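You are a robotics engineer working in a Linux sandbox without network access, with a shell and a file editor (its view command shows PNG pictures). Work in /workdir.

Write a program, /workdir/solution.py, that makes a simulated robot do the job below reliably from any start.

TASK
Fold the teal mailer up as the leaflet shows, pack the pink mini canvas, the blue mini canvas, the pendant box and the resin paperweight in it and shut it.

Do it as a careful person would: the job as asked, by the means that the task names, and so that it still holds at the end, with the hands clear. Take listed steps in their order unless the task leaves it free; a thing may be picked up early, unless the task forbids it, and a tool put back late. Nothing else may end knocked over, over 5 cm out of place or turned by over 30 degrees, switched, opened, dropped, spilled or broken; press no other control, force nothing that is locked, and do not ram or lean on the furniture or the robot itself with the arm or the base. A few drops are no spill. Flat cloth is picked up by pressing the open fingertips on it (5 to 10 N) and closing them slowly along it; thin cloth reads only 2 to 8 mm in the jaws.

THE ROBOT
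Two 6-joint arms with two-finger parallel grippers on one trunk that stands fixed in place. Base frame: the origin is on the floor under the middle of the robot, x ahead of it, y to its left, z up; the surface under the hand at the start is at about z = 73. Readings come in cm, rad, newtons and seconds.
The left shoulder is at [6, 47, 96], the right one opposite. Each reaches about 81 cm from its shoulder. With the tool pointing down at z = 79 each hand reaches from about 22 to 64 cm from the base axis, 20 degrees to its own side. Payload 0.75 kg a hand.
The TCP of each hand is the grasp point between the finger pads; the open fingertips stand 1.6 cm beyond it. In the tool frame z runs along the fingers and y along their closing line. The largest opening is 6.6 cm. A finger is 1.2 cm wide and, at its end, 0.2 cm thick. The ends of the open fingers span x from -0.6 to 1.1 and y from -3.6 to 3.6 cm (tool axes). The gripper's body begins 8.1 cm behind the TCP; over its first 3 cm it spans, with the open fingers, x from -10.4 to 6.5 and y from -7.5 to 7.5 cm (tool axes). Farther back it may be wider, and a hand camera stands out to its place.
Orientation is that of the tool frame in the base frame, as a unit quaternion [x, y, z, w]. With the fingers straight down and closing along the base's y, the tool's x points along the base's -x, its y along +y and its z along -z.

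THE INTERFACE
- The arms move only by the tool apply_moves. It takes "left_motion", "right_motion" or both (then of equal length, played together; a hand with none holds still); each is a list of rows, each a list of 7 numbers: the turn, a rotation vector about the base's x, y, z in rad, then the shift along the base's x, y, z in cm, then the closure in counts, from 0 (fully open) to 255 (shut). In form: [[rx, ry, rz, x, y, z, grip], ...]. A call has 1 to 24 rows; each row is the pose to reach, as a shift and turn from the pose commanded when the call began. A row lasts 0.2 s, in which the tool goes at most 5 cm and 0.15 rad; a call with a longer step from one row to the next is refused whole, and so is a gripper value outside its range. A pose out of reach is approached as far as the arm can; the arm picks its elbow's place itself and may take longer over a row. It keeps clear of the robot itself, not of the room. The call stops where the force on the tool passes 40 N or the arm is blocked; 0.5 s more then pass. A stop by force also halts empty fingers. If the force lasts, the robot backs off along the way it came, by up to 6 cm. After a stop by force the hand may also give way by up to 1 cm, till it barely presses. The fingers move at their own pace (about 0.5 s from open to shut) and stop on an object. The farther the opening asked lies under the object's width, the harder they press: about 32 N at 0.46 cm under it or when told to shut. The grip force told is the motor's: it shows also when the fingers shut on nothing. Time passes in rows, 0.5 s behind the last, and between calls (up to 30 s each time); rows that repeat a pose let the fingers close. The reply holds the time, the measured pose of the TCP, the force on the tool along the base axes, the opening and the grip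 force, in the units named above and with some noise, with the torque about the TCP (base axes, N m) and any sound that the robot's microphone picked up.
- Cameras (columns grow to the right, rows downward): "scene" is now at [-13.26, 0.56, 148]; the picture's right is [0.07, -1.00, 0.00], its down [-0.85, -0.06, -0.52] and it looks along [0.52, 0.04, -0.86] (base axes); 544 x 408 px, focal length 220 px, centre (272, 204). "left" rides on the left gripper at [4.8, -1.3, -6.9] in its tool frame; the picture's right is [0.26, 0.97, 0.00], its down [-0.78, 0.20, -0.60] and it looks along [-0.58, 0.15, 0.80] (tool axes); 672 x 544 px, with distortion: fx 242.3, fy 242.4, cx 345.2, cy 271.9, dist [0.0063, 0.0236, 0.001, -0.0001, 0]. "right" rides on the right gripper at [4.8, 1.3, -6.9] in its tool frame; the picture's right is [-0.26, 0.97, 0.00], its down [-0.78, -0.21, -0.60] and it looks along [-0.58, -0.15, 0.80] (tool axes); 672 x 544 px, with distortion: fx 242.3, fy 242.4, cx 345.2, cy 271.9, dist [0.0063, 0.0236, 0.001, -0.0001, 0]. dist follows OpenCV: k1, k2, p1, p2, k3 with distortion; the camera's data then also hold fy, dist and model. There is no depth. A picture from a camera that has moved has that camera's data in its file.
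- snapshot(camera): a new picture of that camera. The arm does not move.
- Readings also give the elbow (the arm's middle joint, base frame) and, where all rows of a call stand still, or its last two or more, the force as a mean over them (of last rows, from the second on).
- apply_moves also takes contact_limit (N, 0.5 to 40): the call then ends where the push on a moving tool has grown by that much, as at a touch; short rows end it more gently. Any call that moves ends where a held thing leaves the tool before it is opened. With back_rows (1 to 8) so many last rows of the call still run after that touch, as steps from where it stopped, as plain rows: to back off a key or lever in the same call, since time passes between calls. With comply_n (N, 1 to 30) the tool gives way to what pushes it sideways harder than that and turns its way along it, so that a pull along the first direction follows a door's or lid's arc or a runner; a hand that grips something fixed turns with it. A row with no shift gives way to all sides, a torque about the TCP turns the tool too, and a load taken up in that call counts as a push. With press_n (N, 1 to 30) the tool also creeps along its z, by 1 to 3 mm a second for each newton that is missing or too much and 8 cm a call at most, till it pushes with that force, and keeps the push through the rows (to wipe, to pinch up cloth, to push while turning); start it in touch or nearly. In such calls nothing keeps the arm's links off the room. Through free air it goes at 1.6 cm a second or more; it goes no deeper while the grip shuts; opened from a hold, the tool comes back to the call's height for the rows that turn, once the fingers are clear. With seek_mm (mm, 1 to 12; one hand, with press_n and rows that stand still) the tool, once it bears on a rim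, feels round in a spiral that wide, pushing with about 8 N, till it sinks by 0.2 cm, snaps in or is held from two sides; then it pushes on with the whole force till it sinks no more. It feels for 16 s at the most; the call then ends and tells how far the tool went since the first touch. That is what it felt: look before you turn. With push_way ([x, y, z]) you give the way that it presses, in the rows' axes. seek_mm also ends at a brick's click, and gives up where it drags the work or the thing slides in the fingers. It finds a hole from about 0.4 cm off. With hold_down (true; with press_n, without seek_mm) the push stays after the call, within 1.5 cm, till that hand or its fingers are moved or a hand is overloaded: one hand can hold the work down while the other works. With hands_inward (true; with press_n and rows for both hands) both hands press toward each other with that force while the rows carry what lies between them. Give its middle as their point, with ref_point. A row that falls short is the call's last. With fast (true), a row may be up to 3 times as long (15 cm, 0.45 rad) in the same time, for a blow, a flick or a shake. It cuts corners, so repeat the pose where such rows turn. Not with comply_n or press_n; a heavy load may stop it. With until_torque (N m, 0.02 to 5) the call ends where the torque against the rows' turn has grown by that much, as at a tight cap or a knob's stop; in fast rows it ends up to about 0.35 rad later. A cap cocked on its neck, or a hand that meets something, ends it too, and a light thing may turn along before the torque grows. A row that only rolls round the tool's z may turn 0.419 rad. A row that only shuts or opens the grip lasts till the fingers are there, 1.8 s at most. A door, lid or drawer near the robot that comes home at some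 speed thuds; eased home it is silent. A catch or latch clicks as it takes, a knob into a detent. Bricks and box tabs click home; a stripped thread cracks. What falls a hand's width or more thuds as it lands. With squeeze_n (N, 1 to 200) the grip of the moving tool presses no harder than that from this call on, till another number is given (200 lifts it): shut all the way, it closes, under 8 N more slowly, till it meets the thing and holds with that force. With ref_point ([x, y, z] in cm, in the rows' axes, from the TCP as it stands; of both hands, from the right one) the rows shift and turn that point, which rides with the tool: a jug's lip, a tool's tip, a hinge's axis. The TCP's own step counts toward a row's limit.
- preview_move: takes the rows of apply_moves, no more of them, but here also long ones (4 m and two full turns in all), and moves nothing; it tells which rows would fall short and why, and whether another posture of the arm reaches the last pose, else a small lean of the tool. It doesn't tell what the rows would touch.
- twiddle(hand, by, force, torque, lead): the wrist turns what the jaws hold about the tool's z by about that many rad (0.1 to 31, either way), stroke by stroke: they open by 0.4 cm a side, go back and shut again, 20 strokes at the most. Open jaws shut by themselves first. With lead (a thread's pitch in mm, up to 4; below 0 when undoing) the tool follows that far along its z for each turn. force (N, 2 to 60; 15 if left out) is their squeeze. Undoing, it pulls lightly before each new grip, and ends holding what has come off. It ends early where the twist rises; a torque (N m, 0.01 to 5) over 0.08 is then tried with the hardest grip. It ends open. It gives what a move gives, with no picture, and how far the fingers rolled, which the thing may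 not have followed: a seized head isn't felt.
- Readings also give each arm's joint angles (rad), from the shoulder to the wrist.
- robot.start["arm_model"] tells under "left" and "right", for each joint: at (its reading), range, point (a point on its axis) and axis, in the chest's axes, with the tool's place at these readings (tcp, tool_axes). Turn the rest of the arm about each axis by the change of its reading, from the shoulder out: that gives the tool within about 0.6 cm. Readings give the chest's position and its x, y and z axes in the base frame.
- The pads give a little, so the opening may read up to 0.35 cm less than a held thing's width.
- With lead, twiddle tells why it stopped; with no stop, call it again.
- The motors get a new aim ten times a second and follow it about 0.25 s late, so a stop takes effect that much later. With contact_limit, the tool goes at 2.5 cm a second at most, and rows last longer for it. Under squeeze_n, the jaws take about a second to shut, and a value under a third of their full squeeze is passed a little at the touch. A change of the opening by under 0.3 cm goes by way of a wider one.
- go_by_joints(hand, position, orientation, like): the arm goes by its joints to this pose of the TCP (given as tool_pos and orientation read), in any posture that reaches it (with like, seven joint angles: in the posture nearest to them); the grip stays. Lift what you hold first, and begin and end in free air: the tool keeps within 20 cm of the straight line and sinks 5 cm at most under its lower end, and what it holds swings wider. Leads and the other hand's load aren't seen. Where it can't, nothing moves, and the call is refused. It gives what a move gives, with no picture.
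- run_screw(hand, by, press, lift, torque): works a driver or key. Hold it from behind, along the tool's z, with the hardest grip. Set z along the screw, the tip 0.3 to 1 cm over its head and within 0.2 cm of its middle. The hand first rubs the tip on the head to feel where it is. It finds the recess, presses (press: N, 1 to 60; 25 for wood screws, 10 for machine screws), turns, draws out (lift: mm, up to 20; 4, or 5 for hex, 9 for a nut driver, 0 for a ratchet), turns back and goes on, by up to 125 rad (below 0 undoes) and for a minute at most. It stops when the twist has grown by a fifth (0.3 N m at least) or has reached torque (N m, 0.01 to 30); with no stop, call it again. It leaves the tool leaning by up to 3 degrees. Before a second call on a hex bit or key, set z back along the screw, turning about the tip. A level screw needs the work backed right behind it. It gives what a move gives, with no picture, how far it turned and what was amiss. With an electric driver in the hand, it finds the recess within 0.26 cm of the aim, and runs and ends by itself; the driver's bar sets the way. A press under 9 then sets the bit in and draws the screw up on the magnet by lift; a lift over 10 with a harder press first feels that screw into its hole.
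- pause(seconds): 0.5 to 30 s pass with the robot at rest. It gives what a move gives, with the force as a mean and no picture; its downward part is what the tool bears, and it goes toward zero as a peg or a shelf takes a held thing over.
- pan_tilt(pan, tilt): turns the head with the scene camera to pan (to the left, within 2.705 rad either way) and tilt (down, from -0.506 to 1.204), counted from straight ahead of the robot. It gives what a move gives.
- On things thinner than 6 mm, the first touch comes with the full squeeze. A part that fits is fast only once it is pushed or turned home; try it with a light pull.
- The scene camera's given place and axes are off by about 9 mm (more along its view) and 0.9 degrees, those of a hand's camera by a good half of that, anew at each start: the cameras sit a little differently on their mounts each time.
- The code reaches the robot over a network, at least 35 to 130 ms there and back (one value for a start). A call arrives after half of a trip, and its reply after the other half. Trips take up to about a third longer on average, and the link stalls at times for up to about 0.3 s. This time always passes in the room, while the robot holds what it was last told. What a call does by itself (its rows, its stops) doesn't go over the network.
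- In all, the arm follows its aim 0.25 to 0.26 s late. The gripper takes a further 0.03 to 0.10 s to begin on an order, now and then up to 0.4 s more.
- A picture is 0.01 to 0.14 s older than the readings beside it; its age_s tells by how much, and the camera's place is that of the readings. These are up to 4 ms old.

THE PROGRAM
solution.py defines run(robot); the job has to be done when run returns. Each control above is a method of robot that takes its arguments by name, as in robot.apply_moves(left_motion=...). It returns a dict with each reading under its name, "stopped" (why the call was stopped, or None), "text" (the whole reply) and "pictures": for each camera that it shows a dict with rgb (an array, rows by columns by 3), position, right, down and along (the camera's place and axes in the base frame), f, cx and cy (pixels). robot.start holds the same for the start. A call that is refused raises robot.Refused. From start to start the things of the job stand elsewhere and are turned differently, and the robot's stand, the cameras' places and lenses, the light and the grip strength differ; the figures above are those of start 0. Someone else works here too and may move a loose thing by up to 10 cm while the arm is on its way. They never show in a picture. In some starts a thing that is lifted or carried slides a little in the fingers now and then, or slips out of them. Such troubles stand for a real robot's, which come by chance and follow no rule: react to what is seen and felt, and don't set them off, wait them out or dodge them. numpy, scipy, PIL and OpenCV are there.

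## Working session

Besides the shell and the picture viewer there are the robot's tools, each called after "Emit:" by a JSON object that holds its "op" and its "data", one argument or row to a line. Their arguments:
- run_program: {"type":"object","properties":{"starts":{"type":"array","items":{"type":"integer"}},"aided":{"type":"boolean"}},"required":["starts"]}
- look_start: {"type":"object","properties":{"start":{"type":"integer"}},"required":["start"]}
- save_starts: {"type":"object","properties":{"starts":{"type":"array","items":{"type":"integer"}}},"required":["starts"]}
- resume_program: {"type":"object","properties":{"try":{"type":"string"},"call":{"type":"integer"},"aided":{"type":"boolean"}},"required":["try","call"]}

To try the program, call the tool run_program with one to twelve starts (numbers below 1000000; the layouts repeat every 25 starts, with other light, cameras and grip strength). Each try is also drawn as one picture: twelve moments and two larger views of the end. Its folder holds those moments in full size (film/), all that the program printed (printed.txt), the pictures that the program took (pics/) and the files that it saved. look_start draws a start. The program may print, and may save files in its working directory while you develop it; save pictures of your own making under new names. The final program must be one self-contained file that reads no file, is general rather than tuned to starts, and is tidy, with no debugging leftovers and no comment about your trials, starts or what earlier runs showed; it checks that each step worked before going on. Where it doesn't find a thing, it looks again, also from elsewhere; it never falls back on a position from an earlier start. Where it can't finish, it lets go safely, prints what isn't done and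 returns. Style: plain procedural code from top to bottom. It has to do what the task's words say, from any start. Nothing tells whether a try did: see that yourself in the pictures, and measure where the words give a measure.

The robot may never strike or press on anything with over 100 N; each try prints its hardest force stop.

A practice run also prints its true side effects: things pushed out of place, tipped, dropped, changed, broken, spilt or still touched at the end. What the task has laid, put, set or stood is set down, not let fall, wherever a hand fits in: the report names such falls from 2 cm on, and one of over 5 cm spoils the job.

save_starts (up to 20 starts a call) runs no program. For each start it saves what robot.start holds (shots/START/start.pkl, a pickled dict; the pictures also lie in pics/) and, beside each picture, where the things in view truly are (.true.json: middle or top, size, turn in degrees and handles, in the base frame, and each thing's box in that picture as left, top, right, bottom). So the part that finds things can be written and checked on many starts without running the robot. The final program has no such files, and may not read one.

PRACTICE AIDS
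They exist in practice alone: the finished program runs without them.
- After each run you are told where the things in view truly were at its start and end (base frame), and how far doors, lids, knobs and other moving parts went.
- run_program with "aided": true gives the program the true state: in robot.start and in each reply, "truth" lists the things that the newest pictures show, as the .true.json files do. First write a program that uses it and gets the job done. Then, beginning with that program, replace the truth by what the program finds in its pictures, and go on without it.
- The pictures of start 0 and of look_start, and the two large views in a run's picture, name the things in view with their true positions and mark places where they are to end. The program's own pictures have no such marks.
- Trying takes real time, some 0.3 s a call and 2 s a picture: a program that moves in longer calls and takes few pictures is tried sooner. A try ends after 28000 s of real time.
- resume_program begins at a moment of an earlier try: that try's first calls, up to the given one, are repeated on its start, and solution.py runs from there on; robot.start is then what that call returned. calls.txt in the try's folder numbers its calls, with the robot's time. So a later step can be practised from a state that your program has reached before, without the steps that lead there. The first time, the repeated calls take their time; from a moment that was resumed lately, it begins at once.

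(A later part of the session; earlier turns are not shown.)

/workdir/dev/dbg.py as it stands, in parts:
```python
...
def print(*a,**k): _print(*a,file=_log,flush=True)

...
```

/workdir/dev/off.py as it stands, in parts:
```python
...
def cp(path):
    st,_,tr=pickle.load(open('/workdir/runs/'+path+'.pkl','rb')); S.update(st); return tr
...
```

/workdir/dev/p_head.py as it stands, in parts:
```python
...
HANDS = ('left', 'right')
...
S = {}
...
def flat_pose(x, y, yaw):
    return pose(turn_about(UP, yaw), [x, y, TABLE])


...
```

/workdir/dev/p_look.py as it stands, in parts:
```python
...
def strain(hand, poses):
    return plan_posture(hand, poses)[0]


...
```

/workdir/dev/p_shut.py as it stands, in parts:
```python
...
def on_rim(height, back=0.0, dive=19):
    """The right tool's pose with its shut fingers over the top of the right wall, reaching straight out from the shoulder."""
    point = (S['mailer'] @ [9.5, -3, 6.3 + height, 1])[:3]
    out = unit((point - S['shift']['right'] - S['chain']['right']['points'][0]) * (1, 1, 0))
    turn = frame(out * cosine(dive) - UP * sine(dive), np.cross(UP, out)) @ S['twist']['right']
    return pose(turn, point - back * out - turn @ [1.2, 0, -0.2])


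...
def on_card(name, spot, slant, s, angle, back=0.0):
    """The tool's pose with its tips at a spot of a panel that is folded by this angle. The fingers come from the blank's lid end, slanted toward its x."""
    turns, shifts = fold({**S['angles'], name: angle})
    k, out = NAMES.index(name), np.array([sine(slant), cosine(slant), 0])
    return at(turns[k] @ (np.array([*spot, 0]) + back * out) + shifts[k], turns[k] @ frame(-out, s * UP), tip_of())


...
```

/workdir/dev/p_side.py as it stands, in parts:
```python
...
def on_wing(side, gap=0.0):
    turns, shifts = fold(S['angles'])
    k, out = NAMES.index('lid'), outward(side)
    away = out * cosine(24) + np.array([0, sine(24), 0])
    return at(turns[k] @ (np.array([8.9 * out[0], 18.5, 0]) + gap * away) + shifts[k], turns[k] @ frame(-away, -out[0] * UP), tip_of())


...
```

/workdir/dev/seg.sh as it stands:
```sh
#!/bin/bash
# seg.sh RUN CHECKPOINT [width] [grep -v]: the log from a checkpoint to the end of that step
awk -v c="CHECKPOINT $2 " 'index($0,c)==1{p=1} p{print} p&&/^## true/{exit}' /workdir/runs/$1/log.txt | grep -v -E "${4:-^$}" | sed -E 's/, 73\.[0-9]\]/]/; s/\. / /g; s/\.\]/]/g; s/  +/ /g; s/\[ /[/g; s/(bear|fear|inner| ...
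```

```bash
cd /workdir/dev; cat t_wing2.py | head -40; cat t_mid.py; sed -n 20,60p off.py; cat mock.py
```

```text
exec(open('/workdir/dev/off.py').read())
cp('085_start3/cp_fold_wing_R0')
for h in HANDS: S['twist'][h]=np.eye(3); S['shift'][h]=np.zeros(3)
S['angles'].update(back=86,lid=0); S['mailer']=flat_pose(41,27,92)
R=rel(on_wing('L')); RP=np.vstack([*PARTS.values(),finger_points(0.3,1),finger_points(0.3,-1)])@R[:3,:3].T+R[:3,3]
from scipy.spatial import cKDTree
tree=cKDTree(RP)
for slant in (40,45,52,60):
    for a in (100,125,147):
        T=rel(on_card('wingR',(11.4,18.6),slant,-1,a)); LP=np.vstack([*PARTS.values()])@T[:3,:3].T+T[:3,3]
        print(slant,a,worst(clearance(T,{**S['angles'],'wingR':a},0.3,skip_fingers=('wingR',)),4),'right hand',tree.query(LP)[0].min().round(1))
for slant in (-60,):
    for a in (142,157):
        T=rel(on_card('wingL',(-11.4,18.6),slant,-1,a))
        print(slant,a,worst(clearance(T,{**S['angles'],'wingL':a,'wingR':85},0.3,skip_fingers=('wingL',)),4))
exec(open('/workdir/dev/off.py').read())
import json,time
from PIL import Image
def load(p):
    d=json.load(open(p[:-4]+'.json')); d['rgb']=np.array(Image.open(p).convert('RGB')); return d
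cp('082_start14/cp_poised')
base=dict(S['angles']); M0=S['mailer']; US=S['usual']['left'].copy()
st=pickle.load(open('/workdir/shots/14/start.pkl','rb'))
T0=pose(Rot.from_quat(st['left_orientation']).as_matrix(),st['left_tool_pos']); given=np.linalg.inv(T0)@camera_of(st['pictures']['left'])
rng=np.random.default_rng(1)
for n,lid,tuck in ((711,67,106.6),(707,9.3,99.3)):
    pic=load(f'/workdir/runs/083_start14/pics/{n}_left.png'); T=camera_of(pic)@np.linalg.inv(given)
    snapshot=lambda h:pic; read_pose=lambda h:T; joints=lambda h:np.zeros(6)
    for k in range(8):
        d=rng.normal(size=3)*[0.02,0.8,1.2]*(k>0)
        S['mailer']=M0@nudge([0,0,*d,0]); S['usual']['left']=US@cv2.Rodrigues(rng.normal(size=3)*0.025*(k>0))[0]; S['looked']={'left':np.ones(6)}
        S['angles']={**base,'back':91 if lid>30 else 84,'lid':lid+rng.normal()*5,'tuck':tuck+rng.normal()*12}; a0=dict(S['angles']); t=time.time()
        ok=look('left',{'lid':12,'tuck':24},1); f=S['fit']
        print(n,ok,f[3],f[4],'from',round(a0['lid']),round(a0['tuck']),'->',round(f[2]['lid']),round(f[2]['tuck']),'tip',where('left',tip_of()),round(time.time()-t,1))
    out=[]; sh=fold(angles)
    for part,P in {**PARTS,'f+':finger_points(w,1),'f-':finger_points(w,-1)}.items():
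        Q=P@T[:3,:3].T+T[:3,3]; out.append((round(Q[:,2].min(),1),part,'table'))
        for k,n in enumerate(NAMES):
            if n in skip or (part[0]=='f' and n in skip_fingers): continue
            L=(Q-sh[1][k])@sh[0][k]; c=np.clip((L[:,0]+24)*20,0,959).astype(int); r=np.clip((L[:,1]+14)*20,0,899).astype(int)
            out.append((round(max(0,np.hypot(FAR[k][r,c],L[:,2]).min()-0.14),1),part,n))
    return sorted(out)
def rel(T): return np.linalg.inv(S['mailer'])@T
def worst(lst,n=3): return ' '.join(f'{g:.1f}:{p}/{q}' for g,p,q in lst[:n])
HANDPTS=np.vstack(list(PARTS.values()))[::7]
def trouble(hand,poses,detail=False):
    bad,q=plan_posture(hand,poses); qs=[]; T=as_read(hand,poses[0]); keep=0
    if bad>3 and not detail: return bad
    for goal in poses:
        for T in between(T,as_read(hand,goal),8,0.3):
            if detail: q=inverse(S['chain'][hand],T,q)[0]; qs.append(q)
            P=HANDPTS@T[:3,:3].T+T[:3,3]; low=P[P[:,2]<90]
            keep=max(keep,0.3*max(0,22-low[:,0].min()) if len(low) else 0)
    return (bad+keep,np.degrees(np.array(qs))) if detail else bad+keep
def footprint(M,angles):
    P=rim_points(fold(angles),np.array([0,0,50.]),RIM)[0]@M[:3,:3].T+M[:3,3]; return P.min(0),P.max(0)
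import sys,json,glob,inspect,traceback
exec(open('/workdir/dev/off.py').read())
class Mock:
    class Refused(Exception): pass
    def __init__(s,n):
        s.start=pickle.load(open(f'/workdir/shots/{n}/start.pkl','rb')); s.r={k:v for k,v in s.start.items()}
        s.chain={h:arm_chain(s.start['arm_model'][h],np.array(s.start['chest position'])) for h in HANDS}
        s.q={h:np.array(s.start[h+'_joint angles'])[JOINTS] for h in HANDS}; s.t=0; s.calls=0; s.pics=0; s.grip={h:0 for h in HANDS}; s.bad=[]
        s.cmd={h:forward(s.chain[h],s.q[h])[0] for h in HANDS}
    def reply(s,text=''):
        s.calls+=1; r=dict(s.r); names=[f.function for f in inspect.stack(0)]
        for h in HANDS:
            T=forward(s.chain[h],s.q[h])[0]
            w=6.6*(1-s.grip[h]/255)
            if s.grip[h]==255: w=THINGS[S['thing']][0] if 'pack' in names and 'station' not in names else 0.85 if h=='left' and 'close_side' in names and 'station' not in names else 0.3
            r.update({h+'_tool_pos':T[:3,3],h+'_orientation':Rot.from_matrix(T[:3,:3]).as_quat(),h+'_joint angles':np.insert(s.q[h],2,0),h+'_grip_width':w,h+'_grip_force':20})
        r.update(left_ft_force=[0,0,0],t=s.t,text=text,stopped=None); return r
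    def apply_moves(s,**k):
        text=''
        for h in HANDS:
            rows=k.get(h+'_motion')
            if rows is None: continue
            assert 1<=len(rows)<=24; C0=s.cmd[h]; last=np.zeros(6)
            for row in rows:
                row_=np.array(row[:6]); assert np.linalg.norm(row_[3:]-last[3:])<=5 and np.linalg.norm(gap(nudge(row_),nudge(last))[:3])<=0.15 and 0<=row[6]<=255; last=row_
                s.cmd[h]=pose(cv2.Rodrigues(row_[:3])[0]@C0[:3,:3],C0[:3,3]+row_[3:]); s.q[h],miss=inverse(s.chain[h],s.cmd[h],s.q[h]); s.grip[h]=row[6]
                if miss>0.7: text='out of reach'; s.bad.append((h,round(miss,1),[f.function for f in inspect.stack(0)][2:6]))
            s.t+=0.2*len(rows)+0.5
            if text: s.cmd[h]=forward(s.chain[h],s.q[h])[0]; S['lead'][h]*=0
        return s.reply(text)
    def go_by_joints(s,hand,position,orientation,like):
        s.q[hand]=np.array(like)[JOINTS]; s.cmd[hand]=forward(s.chain[hand],s.q[hand])[0]; s.t+=8; s.swings=getattr(s,'swings',0)+1; return s.reply()
    def pause(s,seconds): s.t+=seconds; return s.reply()
    def pan_tilt(s,**k): s.t+=1; return s.reply()
    def snapshot(s,camera): s.pics+=1; r=s.reply(); r['pictures']={camera:s.start['pictures'][camera]}; return r
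def look(hand,*a,**k): snapshot(hand); S['looked'][hand]=joints(hand); return True
def mailer_in_scene(pic,angles): return S.get('mailer',S['true0'])
_drag=drag
def drag(spots,shift,turn):
    a=middle_of(S['mailer']); _drag(spots,shift,turn); S['mailer']=ride([a,a+[*shift,turn]])[-1]
_press_home=press_home
def press_home(side,c): _press_home(side,c); S['clicks']+=2
def seen_from_head(): snapshot('scene')
def see_thing(name):
    S['thing']=name; e=S['things'][{'pink canvas':'pink mini canvas','blue canvas':'blue mini canvas','paperweight':'resin paperweight'}.get(name,name)]
    return pose(turn_about(UP,e['yaw']+S['yawoff']),[*e['centre'][:2],e['foot_top_z'][1]]),S['robot'].start['pictures']['scene']
def look_at_thing(hand,name,near): snapshot(hand); return near
def fit_mount(pic,m,o): return m,1
import os
_pin=pin_down
def pin_down(): _pin(); return True
if os.environ.get('V'):
    def _w(name):
        f=globals()[name]
        def g(*a,**k):
            r=f(*a,**k); M=S.get('mailer',np.eye(4)); print(name,[x for x in a if isinstance(x,(str,int,float))],r if isinstance(r,(bool,np.bool_)) else '',round(S['robot'].t),M[:2,3],round(yaw_of(M))); return r
        globals()[name]=g
    for _n in os.environ['V'].split(): _w(_n)
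if os.environ.get('SW'):
    _swing=swing
    def swing(hand,q):
        f=sys._getframe(1).f_locals; print('swing',hand,round(S['robot'].t),[x.function for x in inspect.stack(0)][2:5],'start',np.degrees(f['start']).round(),'end',np.degrees(f['end']).round(),'q',np.degrees(q).round(),f['goal'][:3,3],f['over'][2,3].round(),round(f['height'])); return _swing(hand,q)
for n in map(int,sys.argv[1:]):
    S.clear(); robot=Mock(n); tr={e['name']:e for f in glob.glob(f'/workdir/shots/{n}/pics/*.true.json') for e in (lambda j: j if isinstance(j,list) else j.get('things',j))(json.load(open(f)))}
    m=tr['teal mailer']; S['true0']=flat_pose(*m['centre'][:2],m['yaw']); S['things']=tr; S['yawoff']=0
    try: run(robot)
    except Exception: traceback.print_exc()
    print(n,'t',round(robot.t),'calls',robot.calls,'pics',robot.pics,'swings',getattr(robot,'swings',0),'bad',robot.bad[:3],flush=True)
```

```bash
cd /workdir/dev; cat > t_wing3.py <<'EOF'
exec(open('/workdir/dev/off.py').read())
cp('085_start3/cp_fold_wing_R0')
for h in HANDS: S['twist'][h]=np.eye(3); S['shift'][h]=np.zeros(3)
S['angles'].update(back=86,lid=0)
for name,st,spot,slant,peak in (('wingR',(39,27,97),(11.4,18.6),56,147),('wingR',(41,27,92),(11.4,18.6),60,147),('wingL',(43,25,-88),(-11.4,18.6),-60,155)):
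  for d in ((0,0,0),(1.5,0,0),(0,1.5,0),(-1.5,0,0),(0,-1.5,0),(0,0,5),(0,0,-5)):
    S['mailer']=flat_pose(*(np.array(st)+d)); out=[]
    for start in (0,35,60,80):
        way=lambda s:[on_card(name,spot,slant,s,start,6)]+[on_card(name,spot,slant,s,a) for a in np.linspace(start,peak,5)]
        out.append([round(strain('left',way(s)),1) for s in (1,-1)])
    s=1 if out[0][0]<out[0][1] else -1
    way=[on_card(name,spot,slant,s,a) for a in (0,50,100,peak,100)]+[on_card(name,spot,slant,s,100,7)]
    print(name,st,d,np.array(out).tolist(),'retreat',round(strain('left',way),1),'right',round(strain('right',[on_wing('L',9),on_wing('L')] if name=='wingR' else [on_rim(9,14,55),on_rim(4,6),on_rim(0)]),1))
EOF
python3 t_wing3.py; ./seg.sh 085_start9 fold_wing_L0 190 | head -40
```

```text
wingR (39, 27, 97) (0, 0, 0) [[6.2, 0.2], [6.2, 0.1], [6.2, 0.1], [6.2, 0.0]] retreat 0.6 right 0.2
wingR (39, 27, 97) (1.5, 0, 0) [[6.7, 0.1], [6.7, 0.1], [6.3, 0.1], [6.7, 0.0]] retreat 0.9 right 0.2
wingR (39, 27, 97) (0, 1.5, 0) [[6.5, 0.1], [6.5, 0.1], [6.5, 0.1], [6.5, 0.0]] retreat 0.5 right 0.2
wingR (39, 27, 97) (-1.5, 0, 0) [[5.7, 0.6], [5.7, 0.1], [5.7, 0.1], [5.7, 0.0]] retreat 0.6 right 0.2
wingR (39, 27, 97) (0, -1.5, 0) [[5.9, 0.4], [5.9, 0.1], [5.9, 0.1], [5.9, 0.0]] retreat 0.6 right 0.2
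wingR (39, 27, 97) (0, 0, 5) [[5.0, 0.9], [5.0, 0.1], [5.0, 0.1], [5.0, 0.0]] retreat 0.9 right 0.2
wingR (39, 27, 97) (0, 0, -5) [[6.3, 0.1], [7.3, 0.1], [7.0, 0.0], [6.2, 0.0]] retreat 0.8 right 0.2
wingR (41, 27, 92) (0, 0, 0) [[6.1, 0.1], [6.7, 0.1], [6.3, 0.1], [8.0, 0.7]] retreat 3.6 right 0.2
wingR (41, 27, 92) (1.5, 0, 0) [[6.6, 0.4], [6.3, 0.4], [6.8, 0.4], [8.5, 1.0]] retreat 6.0 right 0.2
wingR (41, 27, 92) (0, 1.5, 0) [[6.5, 0.1], [6.2, 0.1], [6.3, 0.0], [8.2, 0.7]] retreat 3.1 right 0.2
wingR (41, 27, 92) (-1.5, 0, 0) [[7.5, 0.1], [7.3, 0.1], [6.4, 0.1], [7.5, 0.4]] retreat 1.8 right 0.2
wingR (41, 27, 92) (0, -1.5, 0) [[6.2, 0.2], [7.1, 0.2], [7.0, 0.2], [7.7, 0.7]] retreat 4.1 right 0.2
wingR (41, 27, 92) (0, 0, 5) [[6.4, 0.1], [6.8, 0.1], [6.7, 0.1], [6.8, 0.3]] retreat 2.1 right 0.2
wingR (41, 27, 92) (0, 0, -5) [[7.0, 0.2], [6.5, 0.1], [7.0, 0.2], [6.6, 1.1]] retreat 5.0 right 0.2
wingL (43, 25, -88) (0, 0, 0) [[6.3, 0.4], [8.0, 0.5], [9.9, 0.8], [1.0, 0.9]] retreat 0.6 right 0.3
wingL (43, 25, -88) (1.5, 0, 0) [[6.2, 0.4], [8.0, 0.5], [10.1, 0.4], [0.7, 0.6]] retreat 0.6 right 0.4
wingL (43, 25, -88) (0, 1.5, 0) [[8.0, 0.4], [6.9, 0.4], [8.9, 0.8], [1.2, 1.0]] retreat 0.6 right 0.5
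wingL (43, 25, -88) (-1.5, 0, 0) [[6.6, 0.4], [8.0, 0.5], [9.8, 1.1], [1.3, 1.2]] retreat 0.6 right 0.2
wingL (43, 25, -88) (0, -1.5, 0) [[7.4, 0.4], [9.0, 0.5], [10.9, 0.7], [0.8, 0.7]] retreat 0.6 right 0.0
wingL (43, 25, -88) (0, 0, 5) [[8.6, 0.4], [10.1, 0.5], [8.8, 1.2], [1.0, 0.9]] retreat 0.5 right 0.3
wingL (43, 25, -88) (0, 0, -5) [[11.6, 0.4], [7.9, 0.4], [7.7, 0.4], [0.9, 0.7]] retreat 0.6 right 0.3
CHECKPOINT fold_wing_L0 375 t 795.1
> 375 station 43 25 -88 2
> 375 carry
> 375 take_flap_front -1
> 375 come_to 81
 376 t801 travel<come_to l [-2.2 -6.5 8.7] e0.6 F[14 -8 -3] w4.48 | [41.4, 26.4] y93 t0 back86 bearL90 fearR90 front86 innerL95 innerR99 outerL90 outerR90 topL84 topR80
377 look50 l ok 41/79 err [-0.75 -0.41] -1.1 front84(86) tw[1.4 -1.1 0.4] sh[0 0 0] 1.3s
 square hand -1.1 head -1.0 err [-0.75 -0.42]
< 378 come_to -> True t801 wall989 M[40.65 25.98] 92 
 379 t804 take_flap<carry l [-2.5 -6.1 3.1] e0.2 F[4 -2 4] w4.48 | [41.4, 26.4] y93 t0 back86 bearL90 fearL90 fearR90 front86 innerL95 innerR99 outerL90 topL84 topR80
 380 t805 pinch<take_flap l [-2.3 -6 2.9] e0.3 F[-14 7 4] w0.17 | [40.4, 26.6] y93 t1 back86 bearL90 fearL90 fearR90 front86 innerL95 innerR99 outerL90 topL84 topR80
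< 380 take_flap_front -> True t805 wall991 M[40.65 25.98] 92 
 382 t812 slide<carry l [1.5 3.7 3.7] e0.8 F[6 -4 -5] w0.19 | [43.3, 25.1] y-86 t3 back86 bearL90 fearL90 fearR90 front86 innerL95 innerR99 outerL90 topL84 topR80
 383 t813 bend<leave_flap l [-2.5 -6 3.5] e0.7 F[-10 6 4] w0.21 | [43.3, 25.2] y-86 t2 back86 bearL90 fearL90 fearR90 front87 innerL95 innerR99 outerL90 topL84 topR80
 384 t815 unpinch<leave_flap l [-2.5 -6 3.4] e0.7 F[1 -1 -0] w4.48 | [43.3, 25.2] y-86 t0 back86 bearL90 fearL90 fearR90 front88 innerL95 innerR99 outerL90 topL84 topR80
 385 t816 leave_flap<leave_front l [-2.5 -6.3 9.3] e0.2 F[11 -7 -5] w4.48 | [43.3, 25.2] y-86 t0 back86 bearL90 fearL90 fearR90 front88 innerL95 outerL90 topL84 topR80
386 look51 l ok 109/135 err [-0.03 -0.14] -0.8 tw[1.6 1 0.1] sh[-0 0 -0.1] 0.2s
< 386 carry -> None t816 wall1005 M[43.27 25.06] -87 
< 386 station -> True t816 wall1005 M[43.27 25.06] -87 
> 386 pin_down
 387 t821 travel<pin_down r [20.5 -9.7 12.6] e1.7 F[-7 -14 3] w0.00 | [43.3, 25.2] y-86 t0 back86 bearL90 fearL90 fearR90 front88 innerL95 outerL90 topL84 topR80
 388 t823 pin_down<fold_wing r [12.9 -5.3 10 ] e0.4 F[-7 -13 6] w0.00 | [43.3, 25.2] y-86 t0 fearL90 fearR90 front88 innerL95 innerR99 outerL90 outerR90 topL84 topR80 wingR85
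389 look52 r ok 136/174 err [-0.04 -0.14] -0.8 tw[4.9 -0.2 0.4] sh[1.2 -0.9 0.1] 0.3s
 390 t824 pin_down<fold_wing r [7.8 -2 8 ] e0.5 F[-9 -18 7] w0.00 | [43.3, 25.2] y-86 t0 fearL90 fearR90 front88 innerL95 innerR99 outerL90 outerR90 topL84 topR80 wingR85
 391 t825 settle<pin_down r [7.9 -1.9 7.9] e0.5 F[-2 -6 -7] w0.00 | [43.3, 25.2] y-86 t0 fearL90 fearR90 front88 innerL95 innerR99 outerL90 outerR90 topL84 topR80 wingR85
 392 t826 settle<pin_down r [7.9 -1.8 8.1] e0.3 F[-0 -1 -8] w0.00 | [43.3, 25.2] y-86 t0 fearL90 fearR90 front88 innerL95 innerR99 outerL90 outerR90 topL84 topR80 wingR85
 393 t827 pin_down<fold_wing r [7.7 -1.8 6.6] e1.0 F[-10 -17 9] w0.00 | [43.3, 25.2] y-86 t0 fearL90 fearR90 front88 innerL95 innerR99 outerL90 outerR90 topL84 topR80 wingR85
< 393 pin_down -> True t827 wall1014 M[43.26 25.06] -87 
> 393 crease_flap_wingL 147 100 24
> 393 come_to
 394 t829 travel<come_to l [-2.5 -6.3 29.3] e0.5 F[-0 0 -7] w4.48 | [43.3, 25.2] y-86 t0 back86 fearR90 front88 innerR99 outerR90 topL84 topR80 wingR85
 joints 395 left [-18 15 0 93 -123 -85 56] -> [-17 15 0 94 -123 -85 55] t 829.1 833.2
 396 t835 travel<come_to l [-16.7 6.6 14.9] e1.2 F[-14 -5 3] w6.57 | [43.3, 25.2] y-86 t0 back86 fearR90 front88 innerR99 outerR90 topL84 topR80 wingR85
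397 look53 l ok 172/219 err [-0.4 -0.07] -0.1 lid1(-0) wingL2(1) tw[0.5 2.9 -1.4] sh[0 -0 -0.4] 0.2s
 square hand -0.1 head -2.2 err [-0.88 0.1 ]
< 398 come_to -> True t835 wall1022 M[42.42 25.3 ] -88 
 399 t836 crease_flap<fold_wing l [-11.6 7.1 12.8] e0.3 F[4 2 4] w4.48 | [43.3, 25.2] y-86 t0 bearL90 bearR90 fearR90 front88 innerR99 outerR90 topL84 topR80 wingR85
 400 t837 settle<pinch l [-11.4 6.9 13 ] e0.2 F[13 3 -6] w4.48 | [43.3, 25.2] y-86 t0 bearL90 bearR90 fearR90 front88 innerR99 outerR90 topL84 topR80 wingR85
 401 t839 pinch<crease_flap l [-11.4 6.8 12.9] e0.2 F[-12 -2 6] w0.17 | [43.2, 25.1] y-86 t0 bearL90 bearR90 fearR90 front88 innerR99 outerR90 topL84 topR80 wingR85
 403 t848 crease_flap<fold_wing l [-6.5 5.4 12.9] e0.5 F[-10 9 4] w0.19 | [56.1, 25.4] y-16 t3 back86 bearL90 front88 innerL95 lid7 outerL90 topL84 wingL73 wingR85
```

```bash
cd /workdir/runs; for d in 085_start*; do echo $d; awk '/^> .* pin_down/{p=1} p&&/pin_down<fold_wing r|settle<pin_down|look.* r ok/{print} /^< .* pin_down/{p=0; q=1} q&&/crease_flap<fold_wing/{n++; if(n==2){print; q=0;n=0}}' $d/log.txt | tail -n +2 | cut -c1-115 | sed 's/pin_down<fold_wing//; s/settle<pin_down//' | grep -v "r \[1[0-9]" | tail -5; done
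```

```text
085_start1
  731 t1260  r [ 7.9 -2.2  8.2] e0.5 F[ -7. -15.   6.] w0.00 | [43.3, 24.8, 73.1] y-87 t0 fearL=9
  732 t1261  r [ 7.9 -1.7  8.3] e0.3 F[ -6. -14.   6.] w0.00 | [43.3, 24.8, 73.1] y-87 t0 fearL=90 f
  733 t1262  r [ 7.8 -1.9  8.2] e0.3 F[ 7. 14. -8.] w0.00 | [43.3, 24.8, 73.1] y-87 t0 fearL=90 fear
  734 t1263  r [ 7.6 -1.9  6.7] e1.0 F[ -6. -13.   9.] w0.00 | [43.3, 24.9, 73.1] y-87 t0 back=85
  744 t1285 crease_flap<fold_wing l [-7.   6.8 14.8] e2.2 F[-8. 12. 17.] w0.19 | [42.2, 24.1, 73.2] y-77 t0 bearR=9
085_start10
  462 t918  r [ 7.9 -2.   8.1] e0.4 F[-11. -19.   6.] w0.00 | [43.5, 24.7, 73.1] y-88 t0 fearL=90
  463 t919  r [ 7.7 -1.7  8.4] e0.3 F[-1. -4. -4.] w0.00 | [43.5, 24.7, 73.1] y-88 t0 fearL=90 fearR
  464 t920  r [ 7.8 -2.   8.1] e0.4 F[ 12.  22. -12.] w0.00 | [43.5, 24.7, 73.1] y-88 t0 fearL=90 fe
  465 t921  r [ 7.7 -1.9  6.5] e0.8 F[-10. -20.   9.] w0.00 | [43.5, 24.7, 73.1] y-88 t0 fearL=90
  474 t941 crease_flap<fold_wing l [-6.1  5.2 12.8] e0.7 F[-11.   7.   2.] w0.18 | [46.3, 24.0, 74.0] y-75 t4 bearL
085_start12
  361 t778  r [ 7.6 -1.6  8.7] e0.4 F[-3. -5. -4.] w0.00 | [43.5, 25.4, 73.1] y-85 t0 fearL=90 front
  362 t779  r [ 8.  -2.   8.3] e0.4 F[ 10.  19. -10.] w0.00 | [43.5, 25.4, 73.1] y-85 t0 fearL=90 fr
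  363 t780  r [ 8.  -1.8  6.4] e0.6 F[ -8. -15.   8.] w0.00 | [43.5, 25.4, 73.1] y-85 t0 back=85 
  364 t781  r [ 7.8 -1.7  6. ] e0.9 F[ -8. -13.   9.] w0.00 | [43.5, 25.5, 73.1] y-85 t0 back=85 
  373 t801 crease_flap<fold_wing l [-6.6  5.8 13.2] e0.7 F[-11.  11.   6.] w0.20 | [43.2, 23.7, 73.7] y-80 t3 bearR
085_start13
  446 t884  r [ 7.6 -1.8  8.4] e0.2 F[-3. -8. -3.] w0.00 | [43.0, 24.6, 73.1] y-88 t0 fearL=90 fearR
  447 t885  r [ 7.6 -2.   8.5] e0.2 F[ 8. 17. -8.] w0.00 | [43.0, 24.6, 73.1] y-88 t0 fearL=90 fearR
  448 t886  r [ 7.7 -2.   6.4] e0.7 F[ -7. -14.  10.] w0.00 | [43.0, 24.6, 73.1] y-88 t0 fearL=90
  449 t887  r [ 7.4 -1.9  6.4] e1.4 F[ -8. -15.  12.] w0.00 | [43.1, 24.7, 73.1] y-88 t0 fearL=90
  458 t906 crease_flap<fold_wing l [-6.6  5.1 12.9] e0.9 F[-12.  11.   4.] w0.26 | [42.8, 25.1, 73.9] y-85 t5 bearR
085_start14
  446 t897  r [ 7.9 -2.1  8. ] e0.6 F[ -7. -16.   6.] w0.00 | [43.2, 25.5, 73.1] y-88 t0 fearL=90
  447 t898  r [ 7.6 -1.8  8.3] e0.3 F[-2. -2. -7.] w0.00 | [43.2, 25.5, 73.1] y-88 t0 fearL=90 fearR
  448 t898  r [ 7.9 -2.   8.2] e0.3 F[ 10.  21. -10.] w0.00 | [43.2, 25.5, 73.1] y-88 t0 fearL=90 fe
  449 t900  r [ 7.7 -1.6  6.7] e1.0 F[ -8. -15.   9.] w0.00 | [43.3, 25.5, 73.1] y-88 t0 back=86 
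  460 t922 crease_flap<fold_wing l [-7.1  6.1 13.9] e1.4 F[-10.  13.  12.] w0.20 | [42.8, 24.7, 73.2] y-82 t0 fearR
085_start20
  461 t904  r [ 7.8 -2.1  8. ] e0.5 F[ -9. -16.   7.] w0.00 | [42.7, 25.4, 73.1] y-87 t0 fearL=90
  462 t904  r [ 7.8 -2.   8.1] e0.4 F[-2. -2. -8.] w0.00 | [42.7, 25.4, 73.1] y-87 t0 fearL=90 fearR
  463 t905  r [ 7.7 -1.9  8.7] e0.2 F[10. 19. -9.] w0.00 | [42.7, 25.4, 73.1] y-87 t0 fearL=90 fearR
  464 t907  r [ 7.6 -2.2  6.9] e1.2 F[ -8. -13.   9.] w0.00 | [42.7, 25.5, 73.1] y-87 t0 fearL=90
  474 t927 crease_flap<fold_wing l [-7.7  7.4 14.2] e2.2 F[-9. 21. 10.] w0.21 | [41.5, 22.3, 73.6] y-77 t3 bearR=91
085_start21
  402 t797  r [ 7.7 -1.9  8.3] e0.3 F[-2. -7. -5.] w0.00 | [43.7, 25.2, 73.1] y-89 t0 fearL=90 fearR
  403 t798  r [ 7.8 -1.8  8.3] e0.3 F[ 10.  24. -10.] w0.00 | [43.7, 25.2, 73.1] y-89 t0 fearL=90 fe
  404 t799  r [ 8.1 -1.8  6.5] e0.8 F[ -7. -15.   8.] w0.00 | [43.7, 25.2, 73.1] y-89 t0 fearL=90
  405 t799  r [ 7.9 -1.8  6.5] e1.5 F[ -8. -18.  11.] w0.00 | [43.7, 25.2, 73.1] y-89 t0 fearL=90
  415 t819 crease_flap<fold_wing l [-6.7  5.6 13.3] e1.1 F[-13.  11.   4.] w0.23 | [43.6, 25.5, 73.9] y-86 t4 bearR
085_start3
085_start5
490 look68 r ok 88/117 err [ 0.65 -0.92] -2.4  tw[-2.1  1.   1.2] sh[-1.6  0.5  0.2] 0.2s
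  491 t1022  r [ 7.9 -2.1  8.5] e0.2 F[-10. -16.   6.] w0.00 | [42.4, 26.2, 73.1] y-86 t0 fearL=9
  492 t1023  r [ 7.4 -1.9  6.3] e0.6 F[ -6. -11.   9.] w0.00 | [42.4, 26.2, 73.1] y-86 t0 fearL=9
  493 t1024  r [ 7.4 -1.9  6.4] e1.3 F[ -9. -15.  12.] w0.00 | [42.4, 26.2, 73.1] y-86 t0 fearL=9
  503 t1045 crease_flap<fold_wing l [-7.3  6.3 14. ] e1.6 F[-9. 14.  8.] w0.19 | [41.5, 24.3, 73.3] y-79 t1 fearR=9
085_start7
  503 t976  r [ 8.  -2.   8.2] e0.4 F[ -8. -16.   6.] w0.00 | [42.4, 25.4, 73.1] y-88 t0 fearL=90
  504 t977  r [ 7.5 -1.9  8.7] e0.3 F[ -7. -12.  -1.] w0.00 | [42.4, 25.4, 73.1] y-88 t0 fearL=90 fe
  505 t977  r [ 7.7 -2.   8.4] e0.2 F[12. 18. -8.] w0.00 | [42.4, 25.4, 73.1] y-88 t0 fearL=90 fearR
  506 t979  r [ 7.8 -2.   6.7] e0.9 F[-10. -14.  11.] w0.00 | [42.4, 25.4, 73.1] y-88 t0 fearL=90
  515 t998 crease_flap<fold_wing l [-6.7  5.6 13.2] e0.8 F[-13.  13.   7.] w0.20 | [41.7, 25.3, 73.3] y-81 t1 bearR
085_start8
  439 t922  r [ 7.9 -2.1  8.2] e0.4 F[ -9. -14.   6.] w0.00 | [43.1, 25.0, 73.1] y-87 t0 fearL=90
  440 t922  r [ 7.8 -1.7  8.4] e0.3 F[ -9. -16.   7.] w0.00 | [43.1, 25.0, 73.1] y-87 t0 fearL=90 fe
  441 t923  r [ 7.6 -2.   8.5] e0.2 F[10. 16. -8.] w0.00 | [43.1, 25.0, 73.1] y-87 t0 fearL=90 fearR
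  442 t924  r [ 7.7 -1.9  6.7] e1.0 F[ -9. -13.  10.] w0.00 | [43.2, 25.1, 73.1] y-87 t0 fearL=90
  451 t944 crease_flap<fold_wing l [-6.6  5.6 13.1] e0.7 F[-13.   9.   6.] w0.20 | [42.9, 25.6, 74.0] y-82 t5 bearR
085_start9
  390 t824  r [ 7.8 -2.   8. ] e0.5 F[ -9. -18.   7.] w0.00 | [43.3, 25.2, 73.1] y-86 t0 fearL=90
  391 t825  r [ 7.9 -1.9  7.9] e0.5 F[-2. -6. -7.] w0.00 | [43.3, 25.2, 73.1] y-86 t0 fearL=90 fearR
  392 t826  r [ 7.9 -1.8  8.1] e0.3 F[-0. -1. -8.] w0.00 | [43.3, 25.2, 73.1] y-86 t0 fearL=90 fearR
  393 t827  r [ 7.7 -1.8  6.6] e1.0 F[-10. -17.   9.] w0.00 | [43.3, 25.2, 73.1] y-86 t0 fearL=90
  403 t848 crease_flap<fold_wing l [-6.5  5.4 12.9] e0.5 F[-10.   9.   4.] w0.19 | [56.1, 25.4, 73.6] y-16 t3 back=
```

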